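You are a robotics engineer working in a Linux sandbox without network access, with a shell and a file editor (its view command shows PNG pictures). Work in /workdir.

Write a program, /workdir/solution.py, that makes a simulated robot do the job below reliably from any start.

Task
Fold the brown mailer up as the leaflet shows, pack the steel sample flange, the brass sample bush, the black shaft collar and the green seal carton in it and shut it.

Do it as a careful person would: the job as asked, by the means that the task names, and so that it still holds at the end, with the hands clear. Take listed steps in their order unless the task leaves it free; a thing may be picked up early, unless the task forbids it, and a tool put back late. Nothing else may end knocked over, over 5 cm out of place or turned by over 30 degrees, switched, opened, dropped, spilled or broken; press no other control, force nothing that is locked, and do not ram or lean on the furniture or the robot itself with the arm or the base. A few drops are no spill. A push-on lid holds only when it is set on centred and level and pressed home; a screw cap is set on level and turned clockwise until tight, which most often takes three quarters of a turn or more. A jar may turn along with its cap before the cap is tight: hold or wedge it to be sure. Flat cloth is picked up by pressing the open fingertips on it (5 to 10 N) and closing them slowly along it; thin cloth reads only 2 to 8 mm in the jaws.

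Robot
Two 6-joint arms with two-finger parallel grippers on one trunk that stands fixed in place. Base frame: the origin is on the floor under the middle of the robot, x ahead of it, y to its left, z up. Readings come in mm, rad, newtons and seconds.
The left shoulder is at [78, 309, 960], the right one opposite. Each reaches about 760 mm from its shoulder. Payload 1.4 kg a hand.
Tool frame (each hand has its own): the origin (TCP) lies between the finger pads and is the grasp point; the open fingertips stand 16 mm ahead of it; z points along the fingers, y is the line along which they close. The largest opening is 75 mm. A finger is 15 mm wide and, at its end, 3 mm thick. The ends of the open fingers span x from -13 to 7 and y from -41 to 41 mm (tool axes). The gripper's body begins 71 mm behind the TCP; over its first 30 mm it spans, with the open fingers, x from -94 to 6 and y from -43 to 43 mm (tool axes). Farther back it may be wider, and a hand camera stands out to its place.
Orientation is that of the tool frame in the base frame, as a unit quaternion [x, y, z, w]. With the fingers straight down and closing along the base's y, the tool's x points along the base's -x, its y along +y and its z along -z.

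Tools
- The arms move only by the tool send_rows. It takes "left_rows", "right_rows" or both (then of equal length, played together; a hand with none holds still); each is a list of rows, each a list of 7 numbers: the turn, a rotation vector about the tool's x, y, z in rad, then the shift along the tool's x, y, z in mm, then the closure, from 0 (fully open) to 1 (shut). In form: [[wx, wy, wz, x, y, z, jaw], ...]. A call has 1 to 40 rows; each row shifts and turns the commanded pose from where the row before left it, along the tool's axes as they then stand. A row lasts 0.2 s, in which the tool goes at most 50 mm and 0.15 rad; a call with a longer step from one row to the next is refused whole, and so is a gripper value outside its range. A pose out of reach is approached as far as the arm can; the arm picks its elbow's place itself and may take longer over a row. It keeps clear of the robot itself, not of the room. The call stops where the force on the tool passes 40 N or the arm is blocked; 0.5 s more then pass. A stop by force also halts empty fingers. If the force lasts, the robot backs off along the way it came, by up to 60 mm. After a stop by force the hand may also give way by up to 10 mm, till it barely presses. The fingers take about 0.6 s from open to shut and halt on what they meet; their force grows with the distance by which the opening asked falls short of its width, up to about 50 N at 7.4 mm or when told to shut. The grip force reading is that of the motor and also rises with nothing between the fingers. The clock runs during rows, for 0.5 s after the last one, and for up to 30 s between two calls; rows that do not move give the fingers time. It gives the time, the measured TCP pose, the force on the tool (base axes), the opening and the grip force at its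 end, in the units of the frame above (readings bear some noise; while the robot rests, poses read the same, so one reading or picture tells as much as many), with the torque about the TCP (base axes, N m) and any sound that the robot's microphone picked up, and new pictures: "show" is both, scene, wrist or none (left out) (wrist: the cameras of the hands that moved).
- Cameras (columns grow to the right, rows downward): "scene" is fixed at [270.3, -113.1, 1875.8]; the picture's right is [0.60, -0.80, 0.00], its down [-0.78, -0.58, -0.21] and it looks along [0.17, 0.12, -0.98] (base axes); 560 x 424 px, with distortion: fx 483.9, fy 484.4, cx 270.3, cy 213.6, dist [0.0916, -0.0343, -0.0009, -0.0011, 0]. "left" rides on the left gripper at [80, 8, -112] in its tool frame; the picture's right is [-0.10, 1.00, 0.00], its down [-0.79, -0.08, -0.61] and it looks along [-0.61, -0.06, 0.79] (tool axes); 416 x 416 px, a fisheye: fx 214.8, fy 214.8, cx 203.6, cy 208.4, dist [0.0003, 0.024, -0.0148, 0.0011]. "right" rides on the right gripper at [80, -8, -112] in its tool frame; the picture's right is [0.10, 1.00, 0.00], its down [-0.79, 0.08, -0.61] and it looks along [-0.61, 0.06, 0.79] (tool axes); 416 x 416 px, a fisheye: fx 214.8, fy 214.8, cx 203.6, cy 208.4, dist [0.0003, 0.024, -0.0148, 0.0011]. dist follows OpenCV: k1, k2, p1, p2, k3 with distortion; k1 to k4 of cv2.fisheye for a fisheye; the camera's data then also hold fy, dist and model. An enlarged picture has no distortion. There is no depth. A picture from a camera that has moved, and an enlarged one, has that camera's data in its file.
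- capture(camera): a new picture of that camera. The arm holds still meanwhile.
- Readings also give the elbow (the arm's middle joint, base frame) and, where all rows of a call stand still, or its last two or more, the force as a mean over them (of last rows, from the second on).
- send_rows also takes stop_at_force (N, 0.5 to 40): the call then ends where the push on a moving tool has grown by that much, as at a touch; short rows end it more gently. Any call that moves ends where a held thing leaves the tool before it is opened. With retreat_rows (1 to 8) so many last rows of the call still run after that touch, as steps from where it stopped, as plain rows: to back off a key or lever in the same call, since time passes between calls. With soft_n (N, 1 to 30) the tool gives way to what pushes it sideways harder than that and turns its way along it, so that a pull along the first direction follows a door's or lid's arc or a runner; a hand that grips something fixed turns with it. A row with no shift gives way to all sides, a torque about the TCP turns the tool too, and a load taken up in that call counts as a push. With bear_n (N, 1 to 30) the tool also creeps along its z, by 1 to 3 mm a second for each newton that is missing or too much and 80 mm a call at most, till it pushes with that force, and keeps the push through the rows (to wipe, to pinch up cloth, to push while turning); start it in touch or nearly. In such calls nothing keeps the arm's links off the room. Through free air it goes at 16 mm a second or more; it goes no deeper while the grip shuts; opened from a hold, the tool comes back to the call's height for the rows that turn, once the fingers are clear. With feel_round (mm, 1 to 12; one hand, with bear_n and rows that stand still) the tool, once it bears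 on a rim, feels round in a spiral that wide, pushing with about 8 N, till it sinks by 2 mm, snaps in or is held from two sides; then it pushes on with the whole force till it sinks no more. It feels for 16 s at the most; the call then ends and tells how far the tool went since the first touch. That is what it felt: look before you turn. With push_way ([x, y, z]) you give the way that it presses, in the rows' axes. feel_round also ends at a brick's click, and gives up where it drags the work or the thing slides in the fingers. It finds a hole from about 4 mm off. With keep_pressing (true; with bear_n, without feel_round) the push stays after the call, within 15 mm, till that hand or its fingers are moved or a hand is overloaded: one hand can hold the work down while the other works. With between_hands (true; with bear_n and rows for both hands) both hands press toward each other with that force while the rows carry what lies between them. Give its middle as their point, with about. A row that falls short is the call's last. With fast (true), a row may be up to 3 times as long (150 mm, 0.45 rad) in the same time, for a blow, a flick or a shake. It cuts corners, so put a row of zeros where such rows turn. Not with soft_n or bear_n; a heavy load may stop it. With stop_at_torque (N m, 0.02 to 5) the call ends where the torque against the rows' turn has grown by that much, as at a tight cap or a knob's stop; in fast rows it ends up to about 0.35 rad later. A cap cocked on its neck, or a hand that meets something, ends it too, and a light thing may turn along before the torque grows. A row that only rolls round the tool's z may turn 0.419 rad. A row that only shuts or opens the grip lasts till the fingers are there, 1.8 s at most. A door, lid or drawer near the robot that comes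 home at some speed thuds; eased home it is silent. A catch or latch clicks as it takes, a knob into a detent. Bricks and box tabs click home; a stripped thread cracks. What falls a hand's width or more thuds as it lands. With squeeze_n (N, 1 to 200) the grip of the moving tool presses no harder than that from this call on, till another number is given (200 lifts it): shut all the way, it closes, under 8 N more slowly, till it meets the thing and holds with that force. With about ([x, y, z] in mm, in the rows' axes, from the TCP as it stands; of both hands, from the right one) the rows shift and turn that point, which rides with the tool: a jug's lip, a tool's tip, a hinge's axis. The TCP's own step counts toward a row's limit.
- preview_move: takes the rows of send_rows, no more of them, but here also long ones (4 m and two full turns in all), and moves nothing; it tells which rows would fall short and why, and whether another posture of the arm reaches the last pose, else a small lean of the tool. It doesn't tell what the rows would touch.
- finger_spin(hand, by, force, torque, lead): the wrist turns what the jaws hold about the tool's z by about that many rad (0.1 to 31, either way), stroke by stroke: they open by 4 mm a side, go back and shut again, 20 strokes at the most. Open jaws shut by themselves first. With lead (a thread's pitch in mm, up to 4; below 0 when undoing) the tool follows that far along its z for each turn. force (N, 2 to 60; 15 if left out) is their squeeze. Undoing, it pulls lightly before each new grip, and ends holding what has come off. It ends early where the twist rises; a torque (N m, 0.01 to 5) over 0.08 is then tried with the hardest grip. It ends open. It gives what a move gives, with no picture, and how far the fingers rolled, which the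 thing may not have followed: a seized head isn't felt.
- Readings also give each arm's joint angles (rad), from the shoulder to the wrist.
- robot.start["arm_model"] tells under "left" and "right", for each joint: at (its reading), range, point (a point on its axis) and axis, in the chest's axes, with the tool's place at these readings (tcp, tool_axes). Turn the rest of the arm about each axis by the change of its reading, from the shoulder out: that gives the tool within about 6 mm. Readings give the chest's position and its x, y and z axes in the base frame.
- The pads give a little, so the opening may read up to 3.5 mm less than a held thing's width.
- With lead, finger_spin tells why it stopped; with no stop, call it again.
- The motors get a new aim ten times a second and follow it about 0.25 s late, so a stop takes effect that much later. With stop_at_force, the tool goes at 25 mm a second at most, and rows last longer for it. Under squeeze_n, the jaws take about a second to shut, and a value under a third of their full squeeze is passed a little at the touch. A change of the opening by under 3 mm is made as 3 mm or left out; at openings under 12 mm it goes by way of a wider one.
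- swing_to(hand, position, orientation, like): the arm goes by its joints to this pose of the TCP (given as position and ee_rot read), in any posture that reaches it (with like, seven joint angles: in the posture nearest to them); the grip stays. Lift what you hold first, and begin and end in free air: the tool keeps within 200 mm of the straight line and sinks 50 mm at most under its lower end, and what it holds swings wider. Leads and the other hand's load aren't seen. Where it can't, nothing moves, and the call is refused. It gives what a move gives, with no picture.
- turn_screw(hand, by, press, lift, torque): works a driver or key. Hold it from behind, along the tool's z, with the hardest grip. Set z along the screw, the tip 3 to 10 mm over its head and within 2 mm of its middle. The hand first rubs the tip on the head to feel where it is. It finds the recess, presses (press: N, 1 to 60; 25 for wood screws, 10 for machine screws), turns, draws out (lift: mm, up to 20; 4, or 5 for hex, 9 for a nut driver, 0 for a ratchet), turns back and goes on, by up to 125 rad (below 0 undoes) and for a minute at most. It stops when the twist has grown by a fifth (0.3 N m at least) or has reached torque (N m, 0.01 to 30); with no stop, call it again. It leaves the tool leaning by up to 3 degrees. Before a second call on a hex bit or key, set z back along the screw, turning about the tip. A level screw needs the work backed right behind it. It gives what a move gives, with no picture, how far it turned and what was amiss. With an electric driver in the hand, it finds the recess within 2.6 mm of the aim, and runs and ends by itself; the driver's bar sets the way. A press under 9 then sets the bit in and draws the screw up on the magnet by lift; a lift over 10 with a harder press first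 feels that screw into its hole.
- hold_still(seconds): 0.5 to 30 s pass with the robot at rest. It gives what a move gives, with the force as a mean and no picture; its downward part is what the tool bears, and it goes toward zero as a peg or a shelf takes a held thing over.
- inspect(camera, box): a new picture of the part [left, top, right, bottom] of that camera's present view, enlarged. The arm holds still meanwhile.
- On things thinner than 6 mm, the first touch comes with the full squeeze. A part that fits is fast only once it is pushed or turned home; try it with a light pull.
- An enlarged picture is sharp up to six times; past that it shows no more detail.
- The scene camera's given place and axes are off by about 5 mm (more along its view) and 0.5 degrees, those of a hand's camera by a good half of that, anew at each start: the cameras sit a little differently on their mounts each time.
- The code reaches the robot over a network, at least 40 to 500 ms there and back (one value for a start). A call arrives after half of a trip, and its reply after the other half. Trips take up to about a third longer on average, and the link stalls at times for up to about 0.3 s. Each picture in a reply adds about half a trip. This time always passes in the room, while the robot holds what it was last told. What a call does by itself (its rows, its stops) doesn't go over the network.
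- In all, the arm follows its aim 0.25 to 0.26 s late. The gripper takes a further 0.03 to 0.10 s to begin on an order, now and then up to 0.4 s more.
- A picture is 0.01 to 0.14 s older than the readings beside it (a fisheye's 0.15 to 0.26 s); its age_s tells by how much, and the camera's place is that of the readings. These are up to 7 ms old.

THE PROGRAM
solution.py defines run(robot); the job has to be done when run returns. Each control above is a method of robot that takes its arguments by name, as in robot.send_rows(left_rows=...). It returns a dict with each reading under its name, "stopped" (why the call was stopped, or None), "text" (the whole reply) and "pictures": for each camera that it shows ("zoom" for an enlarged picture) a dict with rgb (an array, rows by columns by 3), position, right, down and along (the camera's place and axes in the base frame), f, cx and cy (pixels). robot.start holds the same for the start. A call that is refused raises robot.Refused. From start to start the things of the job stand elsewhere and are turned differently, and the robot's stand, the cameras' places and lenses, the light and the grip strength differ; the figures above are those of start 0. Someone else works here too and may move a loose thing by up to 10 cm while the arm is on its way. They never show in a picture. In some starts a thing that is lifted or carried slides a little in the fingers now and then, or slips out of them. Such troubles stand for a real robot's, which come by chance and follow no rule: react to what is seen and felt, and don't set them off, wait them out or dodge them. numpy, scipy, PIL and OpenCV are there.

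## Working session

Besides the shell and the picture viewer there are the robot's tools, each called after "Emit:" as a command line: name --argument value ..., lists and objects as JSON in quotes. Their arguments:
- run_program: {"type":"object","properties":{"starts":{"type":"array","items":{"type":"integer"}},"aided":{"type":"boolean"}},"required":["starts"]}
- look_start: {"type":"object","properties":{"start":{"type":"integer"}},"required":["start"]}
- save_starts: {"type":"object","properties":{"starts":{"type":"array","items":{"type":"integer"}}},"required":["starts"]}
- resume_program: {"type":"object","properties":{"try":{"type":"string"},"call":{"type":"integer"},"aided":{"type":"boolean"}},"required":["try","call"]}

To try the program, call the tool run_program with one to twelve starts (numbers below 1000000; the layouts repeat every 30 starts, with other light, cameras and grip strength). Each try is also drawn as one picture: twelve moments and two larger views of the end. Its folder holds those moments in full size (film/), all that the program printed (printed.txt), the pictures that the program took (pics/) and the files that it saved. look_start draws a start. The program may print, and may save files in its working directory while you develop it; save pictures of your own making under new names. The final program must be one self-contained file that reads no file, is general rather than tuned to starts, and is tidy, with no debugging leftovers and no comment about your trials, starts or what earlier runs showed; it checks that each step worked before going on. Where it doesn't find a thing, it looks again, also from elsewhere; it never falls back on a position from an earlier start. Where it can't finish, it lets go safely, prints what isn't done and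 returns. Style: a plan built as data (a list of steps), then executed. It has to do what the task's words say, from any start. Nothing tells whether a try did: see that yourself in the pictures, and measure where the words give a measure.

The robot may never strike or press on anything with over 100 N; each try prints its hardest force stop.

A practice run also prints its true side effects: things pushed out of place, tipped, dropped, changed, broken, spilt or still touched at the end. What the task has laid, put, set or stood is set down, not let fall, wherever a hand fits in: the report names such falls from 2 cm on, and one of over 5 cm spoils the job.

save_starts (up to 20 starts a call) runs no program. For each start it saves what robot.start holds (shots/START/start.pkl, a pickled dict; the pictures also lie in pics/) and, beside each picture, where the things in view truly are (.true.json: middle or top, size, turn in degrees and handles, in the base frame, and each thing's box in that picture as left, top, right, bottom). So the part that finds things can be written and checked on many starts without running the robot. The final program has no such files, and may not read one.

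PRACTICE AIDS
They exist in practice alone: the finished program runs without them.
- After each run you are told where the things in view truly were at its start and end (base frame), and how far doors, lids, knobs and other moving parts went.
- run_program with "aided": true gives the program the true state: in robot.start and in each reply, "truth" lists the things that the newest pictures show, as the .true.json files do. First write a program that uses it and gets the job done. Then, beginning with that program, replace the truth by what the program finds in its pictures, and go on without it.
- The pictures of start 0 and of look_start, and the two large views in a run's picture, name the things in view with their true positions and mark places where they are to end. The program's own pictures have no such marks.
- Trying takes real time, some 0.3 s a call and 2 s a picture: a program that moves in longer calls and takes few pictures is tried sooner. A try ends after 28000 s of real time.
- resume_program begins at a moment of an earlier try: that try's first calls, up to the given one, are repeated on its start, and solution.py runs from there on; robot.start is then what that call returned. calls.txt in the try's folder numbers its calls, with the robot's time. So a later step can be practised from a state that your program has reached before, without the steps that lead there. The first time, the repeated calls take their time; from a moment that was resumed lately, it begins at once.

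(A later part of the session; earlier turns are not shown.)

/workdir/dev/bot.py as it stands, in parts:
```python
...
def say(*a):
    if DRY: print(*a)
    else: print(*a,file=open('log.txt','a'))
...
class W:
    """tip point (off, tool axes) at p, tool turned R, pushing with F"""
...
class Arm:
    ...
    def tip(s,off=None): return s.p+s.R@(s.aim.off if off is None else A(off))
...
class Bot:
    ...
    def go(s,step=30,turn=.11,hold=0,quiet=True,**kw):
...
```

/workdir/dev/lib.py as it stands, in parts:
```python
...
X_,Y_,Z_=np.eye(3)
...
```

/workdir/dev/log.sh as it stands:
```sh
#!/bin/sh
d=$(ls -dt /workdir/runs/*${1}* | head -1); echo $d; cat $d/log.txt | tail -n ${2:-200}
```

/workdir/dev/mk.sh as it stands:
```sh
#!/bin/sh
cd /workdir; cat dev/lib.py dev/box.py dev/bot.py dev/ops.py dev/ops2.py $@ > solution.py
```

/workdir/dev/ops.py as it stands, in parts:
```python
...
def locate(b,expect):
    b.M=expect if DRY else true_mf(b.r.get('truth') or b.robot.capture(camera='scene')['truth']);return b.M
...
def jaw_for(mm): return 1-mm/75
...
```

Emit:
resume_program --try "039_start14" --call 80 --aided true

```text
start 14: the program ran to its end; ended at 222 s after 10 calls; force stops 0; side effects: sample box left dust is still touched; sample box right inner is still touched; sample box lid is still touched; picture: runs/040_start14/film.png
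truly, at the start (base frame, mm): brown mailer middle [414.0, -15.0, 721.0], turned -84.0 degrees; steel sample flange middle [363.0, 288.0, 729.0], turned -167.0 degrees; brown mailer inside top [418.0, -15.0, 723.0], turned -84.0 degrees; brass sample bush middle [500.0, 265.0, 730.0], turned 93.0 degrees; black shaft collar middle [505.0, -233.0, 729.0], turned 64.0 degrees; green seal carton middle [566.0, -346.0, 729.0], turned -19.0 degrees; brown mailer left front ear middle [324.0, 89.0, 721.0], turned to -0.0 degrees (shut 90.0, open 0.0); brown mailer left outer wall middle [402.0, 107.0, 721.0], turned to -0.0 degrees (shut 90.0, open 0.0); brown mailer left wall top middle [398.0, 139.0, 721.0], turned to -0.0 degrees (shut 90.0, open 0.0); brown mailer left inner wall middle [395.0, 170.0, 721.0], turned to -0.0 degrees (shut 90.0, open 0.0); brown mailer front wall middle [334.0, -23.0, 721.0], turned to 0.0 degrees (shut 90.0, open 0.0); brown mailer left back ear middle [481.0, 105.0, 721.0], turned to 0.0 degrees (shut 90.0, open 0.0); brown mailer back wall middle [494.0, -7.0, 721.0], turned to -0.0 degrees (shut 90.0, open 0.0); brown mailer right front ear middle [347.0, -135.0, 721.0], turned to -0.0 degrees (shut 90.0, open 0.0); brown mailer left lid wing middle [563.0, 104.0, 721.0], turned to 0.0 degrees (shut 90.0, open 0.0); brown mailer right outer wall middle [427.0, -137.0, 721.0], turned to -0.0 degrees (shut 90.0, open 0.0)
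truly, at the end (base frame, mm): brown mailer middle [405.0, -4.0, 722.0], turned -90.0 degrees; steel sample flange middle [363.0, 288.0, 729.0], turned -167.0 degrees; brown mailer inside top [409.0, -4.0, 723.0], turned -90.0 degrees; brass sample bush middle [500.0, 265.0, 730.0], turned 93.0 degrees; black shaft collar middle [519.0, -245.0, 729.0], turned 49.0 degrees; green seal carton middle [566.0, -346.0, 729.0], turned -19.0 degrees; brown mailer left lid wing middle [456.0, 98.0, 830.0], turned to -0.5 degrees (shut 90.0, open 0.0); brown mailer right front ear middle [373.0, -94.0, 751.0], turned to 89.2 degrees (shut 90.0, open 0.0); brown mailer right outer wall middle [404.0, -99.0, 751.0], turned to 88.0 degrees (shut 90.0, open 0.0); brown mailer right inner wall middle [404.0, -81.0, 757.0], turned to 87.1 degrees (shut 90.0, open 0.0); brown mailer right wall top middle [404.0, -96.0, 781.0], turned to 68.9 degrees (shut 90.0, open 0.0); brown mailer right back ear middle [433.0, -95.0, 749.0], turned to 89.4 degrees (shut 90.0, open 0.0); brown mailer left back ear middle [460.0, 107.0, 749.0], turned to -9.6 degrees (shut 90.0, open 0.0); brown mailer front wall middle [351.0, -4.0, 750.0], turned to 85.7 degrees (shut 90.0, open 0.0); brown mailer right lid wing middle [455.0, -108.0, 830.0], turned to -1.4 degrees (shut 90.0, open 0.0); brown mailer back wall middle [456.0, -5.0, 751.0], turned to 91.4 degrees (shut 90.0, open 0.0)
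truly, parts that move: brown mailer left front ear turns from 90 (shut) to 0 (open) degrees: -0 at the start, -0.9 to -0 on the way, -0.9 at the end; brown mailer left outer wall turns from 90 (shut) to 0 (open) degrees: -0 at the start, -0 to 1.9 on the way, 1.9 at the end; brown mailer left wall top turns from 90 (shut) to 0 (open) degrees: -0 at the start, -0 to 1.2 on the way, 1.2 at the end; brown mailer left inner wall turns from 90 (shut) to 0 (open) degrees: -0 at the start, -0 to 0.2 on the way, 0.2 at the end; brown mailer front wall turns from 90 (shut) to 0 (open) degrees: 0 at the start, 0 to 85.9 on the way, 85.7 at the end; brown mailer left back ear turns from 90 (shut) to 0 (open) degrees: 0 at the start, -9.6 to 0 on the way, -9.6 at the end; brown mailer back wall turns from 90 (shut) to 0 (open) degrees: -0 at the start, -0 to 91.4 on the way, 91.4 at the end; brown mailer right front ear turns from 90 (shut) to 0 (open) degrees: -0 at the start, -0 to 90 on the way, 89.2 at the end
```

```bash
cd /workdir; sh dev/log.sh | grep -v lag
```

```text
/workdir/runs/040_start14
t210 r tip 82,-11,25 e -0,-1,4 F 1,-2,2 op26 rfe=89 ri=57 ro=90 rt=98 rbe=89 lbe=-10 fw=86 bw=89 @404,-5,-90 tilt1
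   !! stopped in row 3 (right hand): the held thing left the tool; the commanded pose is now the measured one
t213 r tip 87,-10,25 e 1,0,4 F 2,0,2 op15 rfe=89 ri=91 ro=89 rt=78 rbe=89 lbe=-10 fw=86 bw=90 @404,-4,-90
   !! stopped in row 3 (right hand): the held thing left the tool; the commanded pose is now the measured one
t216 r tip 87,-8,25 e -0,2,4 F 0,0,-1 op14 ri=107 rfe=89 ro=90 rt=70 rbe=90 lbe=-10 fw=86 bw=91 @405,-3,-91
t218 r tip 89,-9,24 e -1,1,3 F -4,1,0 op11 ri=108 rfe=90 ro=90 rt=70 rbe=90 lbe=-10 fw=86 bw=91 @404,-4,-91
t219 r tip 90,-10,24 e -0,-0,3 F 2,-2,2 op9 ri=112 rfe=90 ro=90 rt=68 rbe=90 lbe=-10 fw=86 bw=91 @404,-4,-91
t222 r tip 88,-9,23 e -2,1,2 F 1,-1,1 op38 rfe=89 ro=88 ri=87 rt=69 rbe=89 lbe=-10 fw=86 bw=91 @405,-4,-90
```

```bash
cd /workdir
tail -5 runs/040_start14/calls.txt
cat > dev/t23.py <<'E'
def run(robot):
    b=Bot(robot,'040');a=b.R
    M=locate(b,b.M);p=a.tip()
    def g(w,**k): b.go(right=w,quiet=False,hold=4,step=6,**k);say('    grip',b.r['right_grasp_force'],b.r['right_opening'])
    g(W(p,jaw=1),squeeze_n=7)
    g(W(p,F=-Z_*8))
    g(W(p,F=-Z_*16))
    g(W(p,F=-Z_*22))
    g(W(a.tip(),F=-Z_*8),squeeze_n=3)
    g(W(a.tip(),F=-Z_*3),squeeze_n=1)
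    g(W(a.tip(),jaw=jaw_for(14)),squeeze_n=200)
    g([W(a.tip()),W(a.tip(),jaw=.5)])
E
sh dev/mk.sh dev/t23.py
```

```text
86 217.8 s send_rows
87 219.2 s send_rows
88 219.5 s capture
89 220.0 s inspect
90 221.9 s send_rows
```

```bash
cd /workdir && ls dev && cat dev/t23.py
```

```text
bot.py
box.py
dry.py
fing.py
fit.py
geo.py
guard.py
lib.py
log.sh
lp.py
mk.sh
ops.py
ops2.py
parts.py
reach.py
rect.py
sheet.py
stiff.py
t1.py
t10.py
t11.py
t12.py
t13.py
t14.py
t15.py
t16.py
t17.py
t18.py
t19.py
t2.py
t20.py
t21.py
t22.py
t23.py
t3.py
t4.py
t5.py
t6.py
t7.py
t8.py
t9.py
top.py
def run(robot):
    b=Bot(robot,'040');a=b.R
    M=locate(b,b.M);p=a.tip()
    def g(w,**k): b.go(right=w,quiet=False,hold=4,step=6,**k);say('    grip',b.r['right_grasp_force'],b.r['right_opening'])
    g(W(p,jaw=1),squeeze_n=7)
    g(W(p,F=-Z_*8))
    g(W(p,F=-Z_*16))
    g(W(p,F=-Z_*22))
    g(W(a.tip(),F=-Z_*8),squeeze_n=3)
    g(W(a.tip(),F=-Z_*3),squeeze_n=1)
    g(W(a.tip(),jaw=jaw_for(14)),squeeze_n=200)
    g([W(a.tip()),W(a.tip(),jaw=.5)])
```

```bash
cd /workdir && cat dev/lib.py dev/box.py dev/bot.py
```

```text
import numpy as np, cv2, time
from scipy.spatial.transform import Rotation as Rot
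from PIL import Image
np.set_printoptions(precision=1, suppress=True, linewidth=200)
A=lambda *v: np.array(v[0] if len(v)==1 else v,float)
def unit(v): v=A(v); return v/np.linalg.norm(v)
def rot(axis,deg): return Rot.from_rotvec(unit(axis)*np.radians(deg)).as_matrix()
X_,Y_,Z_=np.eye(3)
def frame(z,x):
    z=unit(z); x=A(x); x=unit(x-z*(x@z)); return np.column_stack([x,np.cross(z,x),z])
DOWN=frame([0,0,-1],[-1,0,0])
class Kin:
    def __init__(s,model,chest):
        k=[i for i,a in enumerate(model['axis']) if np.linalg.norm(a)>.5]; s.k=k
        s.q0=A(model['at'])[k]; s.lim=A(model['range'])[k]
        s.pt=A(model['point'])[k]+chest; s.ax=np.array([unit(a) for a in A(model['axis'])[k]])
        s.p0=A(model['tcp'])+chest; s.R0=Rot.from_matrix(A(model['tool_axes']).T).as_matrix()
    def fk(s,q,full=False):
        R=np.eye(3);t=np.zeros(3);P=[];W=[]
        for a,p,d in zip(s.ax,s.pt,q-s.q0):
            P.append(R@p+t);W.append(R@a)
            K=np.array([[0,-a[2],a[1]],[a[2],0,-a[0]],[-a[1],a[0],0]])
            r=np.eye(3)+np.sin(d)*K+(1-np.cos(d))*K@K
            t=t+R@(p-r@p);R=R@r
        p=R@s.p0+t;R=R@s.R0
        if not full: return p,R
        P=np.array(P);W=np.array(W)
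        return p,R,np.vstack([np.cross(W,p-P).T,W.T]),P
    def ik(s,p,R,q=None,clip=True):
        q=(s.q0 if q is None else q).copy()
        for i in range(60):
            a,b,J,_=s.fk(q,True)
            e=np.r_[p-a,200*Rot.from_matrix(R@b.T).as_rotvec()];J[3:]*=200
            if np.linalg.norm(e)<.05:break
            d=J.T@np.linalg.solve(J@J.T+25*np.eye(6),e)
            q=q+d*min(1,.4/np.abs(d).max())
            if clip:q=np.clip(q,s.lim[:,0],s.lim[:,1])
        return q,np.linalg.norm(e)
    def margin(s,q): return np.minimum(q-s.lim[:,0],s.lim[:,1]-q)
def _side(s,n):
    m=lambda pts:[(s*u,v) for u,v in pts]
    ear=[(90,54.7),(133,54.7),(137,58.5),(137,91.3),(112.5,105.5),(90,106.8)]
    ax=(0,-s,0)
    return {n+'fe':('fw',(s*90,0),ax,m([(u,-v) for u,v in ear])),n+'be':('bw',(s*90,0),ax,m(ear)),
      n+'o':('base',(s*93.2,0),ax,m([(93.2,-52.7),(151.2,-52.7),(151.2,52.7),(93.2,52.7)])),
      n+'t':(n+'o',(s*151.2,0),ax,m([(151.2,-48.5),(158.1,-48.5),(158.1,48.5),(151.2,48.5)])),
      n+'i':(n+'t',(s*158.1,0),ax,m([(158.1,-48.5),(213,-45.6),(213,45.6),(158.1,48.5)])),
      n+'w':('lid',(s*82.2,0),ax,m([(82.2,111.5),(98,114.5),(112,123),(123,136),(130.5,153),(130.5,184.5),(82.2,201.5)]))}
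PANELS={'base':(None,None,None,[(-93.2,-51.5),(93.2,-51.5),(93.2,51.5),(-93.2,51.5)]),
  'fw':('base',(0,-51.5),(-1,0,0),[(-90,-51.5),(-90,-109),(90,-109),(90,-51.5)]),
  'bw':('base',(0,51.5),(1,0,0),[(-90,51.5),(90,51.5),(90,109.5),(-90,109.5)]),
  'lid':('bw',(0,109.5),(1,0,0),[(-82.2,109.5),(82.2,109.5),(82.2,209),(-82.2,209)]),
  'flap':('lid',(0,209),(1,0,0),[(-77.3,209),(77.3,209),(77.3,243),(72,255),(60,260.5),(-60,260.5),(-72,255),(-77.3,243)]),
  **_side(1,'r'),**_side(-1,'l')}
def folded(ang):
    T={'base':(np.eye(3),np.zeros(3))}
    for n,(par,at,ax,_) in PANELS.items():
        if par:
            R,t=T[par];r=rot(ax,ang.get(n,0));c=A(*at,1.5);T[n]=(R@r,t+R@(c-r@c))
    return T
def on(n,p,**ang):
    R,t=folded(ang)[n];return A(p)@R.T+t
SHORT={'front wall':'fw','back wall':'bw','lid':'lid','tuck flap':'flap'}
for _s in('left','right'):
    for _k,_v in{'front ear':'fe','back ear':'be','outer wall':'o','wall top':'t','inner wall':'i','lid wing':'w'}.items(): SHORT[_s+' '+_k]=_s[0]+_v
import pickle
DRY=False
def say(*a):
    if DRY: print(*a)
    else: print(*a,file=open('log.txt','a'))
def pose_of(r,h): return A(r[h+'_position']),Rot.from_quat(r[h+'_ee_rot']).as_matrix()
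def project(p,P):
    P=A(P)-p['position'];d=P@p['along'];x=P@p['right']/d;y=P@p['down']/d
    if p.get('model')=='radial':
        k1,k2,p1,p2,k3=p['dist'];r2=np.minimum(x*x+y*y,2);g=1+k1*r2+k2*r2*r2
        x,y=x*g+2*p1*x*y+p2*(r2+2*x*x),y*g+p1*(r2+2*y*y)+2*p2*x*y
    elif p.get('model')=='fisheye':
        x=P@p['right'];y=P@p['down'];r=np.hypot(x,y)+1e-9;t=np.arctan2(r,d);k=p['dist']
        g=t*(1+k[0]*t**2+k[1]*t**4+k[2]*t**6+k[3]*t**8)/r;x,y=x*g,y*g
    return np.stack([x*p['f']+p['cx'],y*p.get('fy',p['f'])+p['cy']],-1)
def n3(v): return ','.join('%.0f'%x for x in v)
def sind(a): return np.sin(np.radians(a))
def cosd(a): return np.cos(np.radians(a))
KP=A(80,80,80,10,10,10)
TIP=A(0,0,16)
class W:
    """tip point (off, tool axes) at p, tool turned R, pushing with F"""
    def __init__(s,p=None,R=None,jaw=None,F=(0,0,0),off=TIP,step=None,**ang):
        s.ang=ang
        s.p=None if p is None else A(p);s.R=R;s.jaw=jaw;s.F=A(F);s.off=A(off);s.step=step
class Arm:
    def __init__(s,h,r):
        s.h=h;s.kin=Kin(r['arm_model'][h],A(r['chest position']))
        s.dead=A([5,12,10,14,9,9],[5,19,15,11,9,8])/1000
        s.jaw=round(1-r[h+'_opening']/75,2);s.read(r);s.sync()
    def read(s,r):
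        s.p,s.R=pose_of(r,s.h);s.q=A(r[s.h+'_joint angles'])[s.kin.k];s.F=A(r[s.h+'_ft_force']);s.opening=r[s.h+'_opening']
    def sync(s,cmd=None):
        s.cmd=cmd or (s.p,s.R);off=s.aim.off if hasattr(s,'aim') else TIP;s.aim=W(s.p+s.R@off,s.R,s.jaw,off=off);s.qd=s.kin.ik(s.p,s.R,s.q)[0];s.way=np.zeros(6)
    def tip(s,off=None): return s.p+s.R@(s.aim.off if off is None else A(off))
    def command(s,q,w):
        p,R,J,_=s.kin.fk(q,True)
        tau=J[:3].T@w.F/1000+J[3:].T@np.cross(R@w.off,w.F)/1000
        qc=q+tau/KP+np.where(s.way>0,s.dead[0],0)-np.where(s.way<0,s.dead[1],0)
        return s.kin.fk(np.clip(qc,s.kin.lim[:,0]+.02,s.kin.lim[:,1]-.02))
class Bot:
    def __init__(s,robot,prev=None):
        s.robot=robot;s.r=robot.start;s.log=[];s.M=None;s.ang={};s.states={}
        if 'arm_model' not in s.r or (prev and not DRY):
            import glob
            S=pickle.load(open(glob.glob('/workdir/runs/%s*/states.pkl'%prev)[0],'rb'))
            t=max(k for k in S if k<=s.r['time']+.01);s.states={k:v for k,v in S.items() if k<=t}
            arms,M,s.ang,s.scene=pickle.loads(S[t]);s.arm={}
            for h,(d,kin,aim) in arms.items():
                a=s.arm[h]=Arm.__new__(Arm);a.__dict__.update(d);a.kin=Kin.__new__(Kin);a.kin.__dict__.update(kin);a.aim=W();a.aim.__dict__.update(aim)
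            s.M=MF(*M) if M else None
        else:
            s.arm={h:Arm(h,s.r) for h in('left','right')}
            s.scene={k:v for k,v in robot.start['pictures']['scene'].items() if k!='rgb'}
        s.L=s.arm['left'];s.R=s.arm['right']
    def save(s):
        arms={h:({k:v for k,v in a.__dict__.items() if k not in('kin','aim')},a.kin.__dict__,a.aim.__dict__) for h,a in s.arm.items()}
        s.states[s.r['time']]=pickle.dumps((arms,s.M and (s.M.o,s.M.yaw),s.ang,s.scene))
        pickle.dump(s.states,open('states.pkl','wb'));pickle.dump(s.log,open('log.pkl','wb'))
    def go(s,step=30,turn=.11,hold=0,quiet=True,**kw):
        paths={h:kw.pop(h) for h in('left','right') if h in kw}
        paths={h:(w if isinstance(w,list) else [w]) for h,w in paths.items()}
        cmds={h:[] for h in paths}
        for i in range(max(len(w) for w in paths.values())):
            n=1;seg={}
            for h,ws in paths.items():
                a=s.arm[h];w=ws[min(i,len(ws)-1)];o=a.aim
                p0=o.p+o.R@(w.off-o.off)
                w=W(p0 if w.p is None else w.p,o.R if w.R is None else w.R,o.jaw if w.jaw is None else w.jaw,w.F,w.off,w.step,**w.ang)
                rv=Rot.from_matrix(w.R@o.R.T).as_rotvec();seg[h]=(p0,o,w,rv)
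                n=max(n,np.linalg.norm(w.p-p0)/(w.step or step),np.linalg.norm(rv)/turn,np.linalg.norm(w.F-o.F)/4)
            n=int(np.ceil(n))
            for h,(p0,o,w,rv) in seg.items():
                a=s.arm[h]
                for t in np.arange(1,n+1)/n:
                    x=W(p0+t*(w.p-p0),Rot.from_rotvec(rv*t).as_matrix()@o.R,o.jaw+t*(w.jaw-o.jaw),o.F+t*(w.F-o.F),w.off)
                    q,e=a.kin.ik(x.p-x.R@x.off,x.R,a.qd)
                    if e>1: say('   UNREACHABLE',h,x.p,'%.0f'%e,a.kin.margin(q).round(2).tolist())
                    d=q-a.qd;a.way=np.where(np.abs(d)>3e-4,np.sign(d),a.way);a.qd=q
                    cmds[h].append((*a.command(q,x),x.jaw,q,{k:s.ang.get(k,0)+t*(v-s.ang.get(k,0)) for k,v in w.ang.items()}))
                a.aim=w
                if DRY: s.ang.update(w.ang)
        s.send(cmds,hold,**kw)
        if quiet is not True:
            for h in ([quiet] if quiet else list(paths)[:1]): s.tell(h)
        return s.r
    def send(s,cmds,hold=0,carry=False,**kw):
        plan={h:[c[:3] for c in cs]+[cs[-1][:3]]*hold for h,cs in cmds.items()}
        for attempt in range(4):
            rows={h:[] for h in plan};index=[];at={h:s.arm[h].cmd for h in plan};was={h:(*a.cmd,a.jaw) for h,a in s.arm.items()}
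            for i in range(len(next(iter(plan.values())))):
                n=max(1,*(int(np.ceil(max(np.linalg.norm(c[i][0]-at[h][0])/49,Rot.from_matrix(at[h][1].T@c[i][1]).magnitude()/.148))) for h,c in plan.items()))
                index+=[i]*n
                for h,c in plan.items():
                    p,R=at[h];w=Rot.from_matrix(R.T@c[i][1]).as_rotvec()/n;d=(c[i][0]-p)/n;at[h]=c[i][:2]
                    for k in range(n):
                        rows[h].append([*map(float,w.round(7)),*map(float,(R.T@d).round(5)),float(np.clip(c[i][2],0,1))]);R=R@Rot.from_rotvec(w).as_matrix()
            for i in range(0,len(index),40):
                s.r=s.robot.send_rows(**{h+'_rows':rows[h][i:i+40] for h in rows},**kw)
                ex=[l for l in s.r['text'].split('\n') if not l.startswith(('time','left_','right_','chest','left joints','right joints','stops so far'))]
                if ex: say('   !!',' / '.join(ex)[:300])
                if s.r['stopped']: break
            for a in s.arm.values(): a.read(s.r)
            for h,c in plan.items(): s.arm[h].cmd=at[h];s.arm[h].jaw=c[-1][2]
            if not s.r['stopped']: break
            for a in s.arm.values(): a.cmd=(a.p,a.R)
            if carry or 'left the tool' not in s.r['stopped']:
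                for a in s.arm.values(): a.sync()
                break
            import re
            m=re.search(r'row (\d+)',s.r['text']);k=index[min(len(index)-1,i+int(m.group(1))-1)] if m else 0;n=len(next(iter(plan.values())))-k
            plan={h:plan[h][k:] if h in plan else [was[h]]*n for h in s.arm}
        for h in cmds:
            a=s.arm[h];s.log.append((h,a.cmd,a.qd,a.way,a.aim.F,{k:v for k,v in s.r.items() if k!='pictures'}))
        s.angles();s.save()
        if ex and not s.r['stopped'] and 'reach' in ex[0]: raise RuntimeError('row fell short')
    def tell(s,h):
        a=s.arm[h];f=(lambda v:v@s.M.R) if s.M else (lambda v:v)
        say('t%.0f'%s.r['time'],h[0],'tip',n3(s.M.inv(a.tip()) if s.M else a.tip()),'e',n3(f(a.tip()-a.aim.p)),'F',n3(f(a.F)),'op%.0f'%a.opening if a.opening>1 else '',s.angles())
    def zoom(s,P,rad):
        c=project(s.scene,P);w=rad*s.scene['f']/np.linalg.norm(A(P)-s.scene['position'])
        b=[int(max(0,c[0]-w*4/3)),int(max(0,c[1]-w)),int(min(560,c[0]+w*4/3)),int(min(424,c[1]+w))]
        r=s.robot.inspect(camera='scene',box=b);s.r['truth']=r.get('truth');return r['pictures']['zoom']
    def shot(s,h):
        r=s.robot.capture(camera=h);s.r['truth']=r.get('truth');return r['pictures'][h]
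    def angles(s):
        t=s.r.get('truth') or []
        for x in t:
            if 'now' in x: s.ang[SHORT[x['name'][13:]]]=x['now']
        return ' '.join(SHORT[x['name'][13:]]+'=%.0f'%x['now'] for x in t if 'now' in x and abs(x['now'])>1.9)+' '+''.join('@%.0f,%.0f,%.0f'%(*x['centre'][:2],x['yaw'])+(' tilt%s'%x['tilt'] if x['tilt'] else '') for x in t if x['name']=='brown mailer')
class MF:
    def __init__(s,c,yaw,z=720):
        s.yaw=yaw;s.o=A(c[0],c[1],z);s.R=rot(Z_,yaw)
    def P(s,*p): return s.o+s.R@A(*p)
    def V(s,*p): return s.R@A(*p)
    def inv(s,p): return (A(p)-s.o)@s.R
    def turned(s,axis,deg,about):
        m=MF(s.o,s.yaw);m.R=s.R@rot(axis,deg);m.o=s.P(about)-m.R@A(about);return m
    def moved(s,*d):
        m=MF(s.o,s.yaw);m.R=s.R;m.o=s.P(*d);return m
def true_mf(truth):
    m=[x for x in truth if x['name']=='brown mailer'][0];return MF(m['centre'],m['yaw'])
def finger(R,side,jaw):
    """offset of the inner tip corner of the finger lying toward world direction side"""
    return A(0,np.sign(R[:,1]@side)*37.5*(1-jaw),16)

def pose(M,az,lean,cam):
    """fingers lean degrees from straight down, pointing toward az; camera toward cam (degrees from u toward v)"""
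    return M.R@rot((sind(az),-cosd(az),0),lean)@frame((0,0,-1),(cosd(cam),sind(cam),0))
def pose2(M,tu,tv,cam):
    """fingers point tu degrees toward +u and tv degrees toward +v"""
    a,c=np.tan(np.radians([tu,tv]));return pose(M,np.degrees(np.arctan2(c,a)),np.degrees(np.arctan(np.hypot(a,c))),cam)
```

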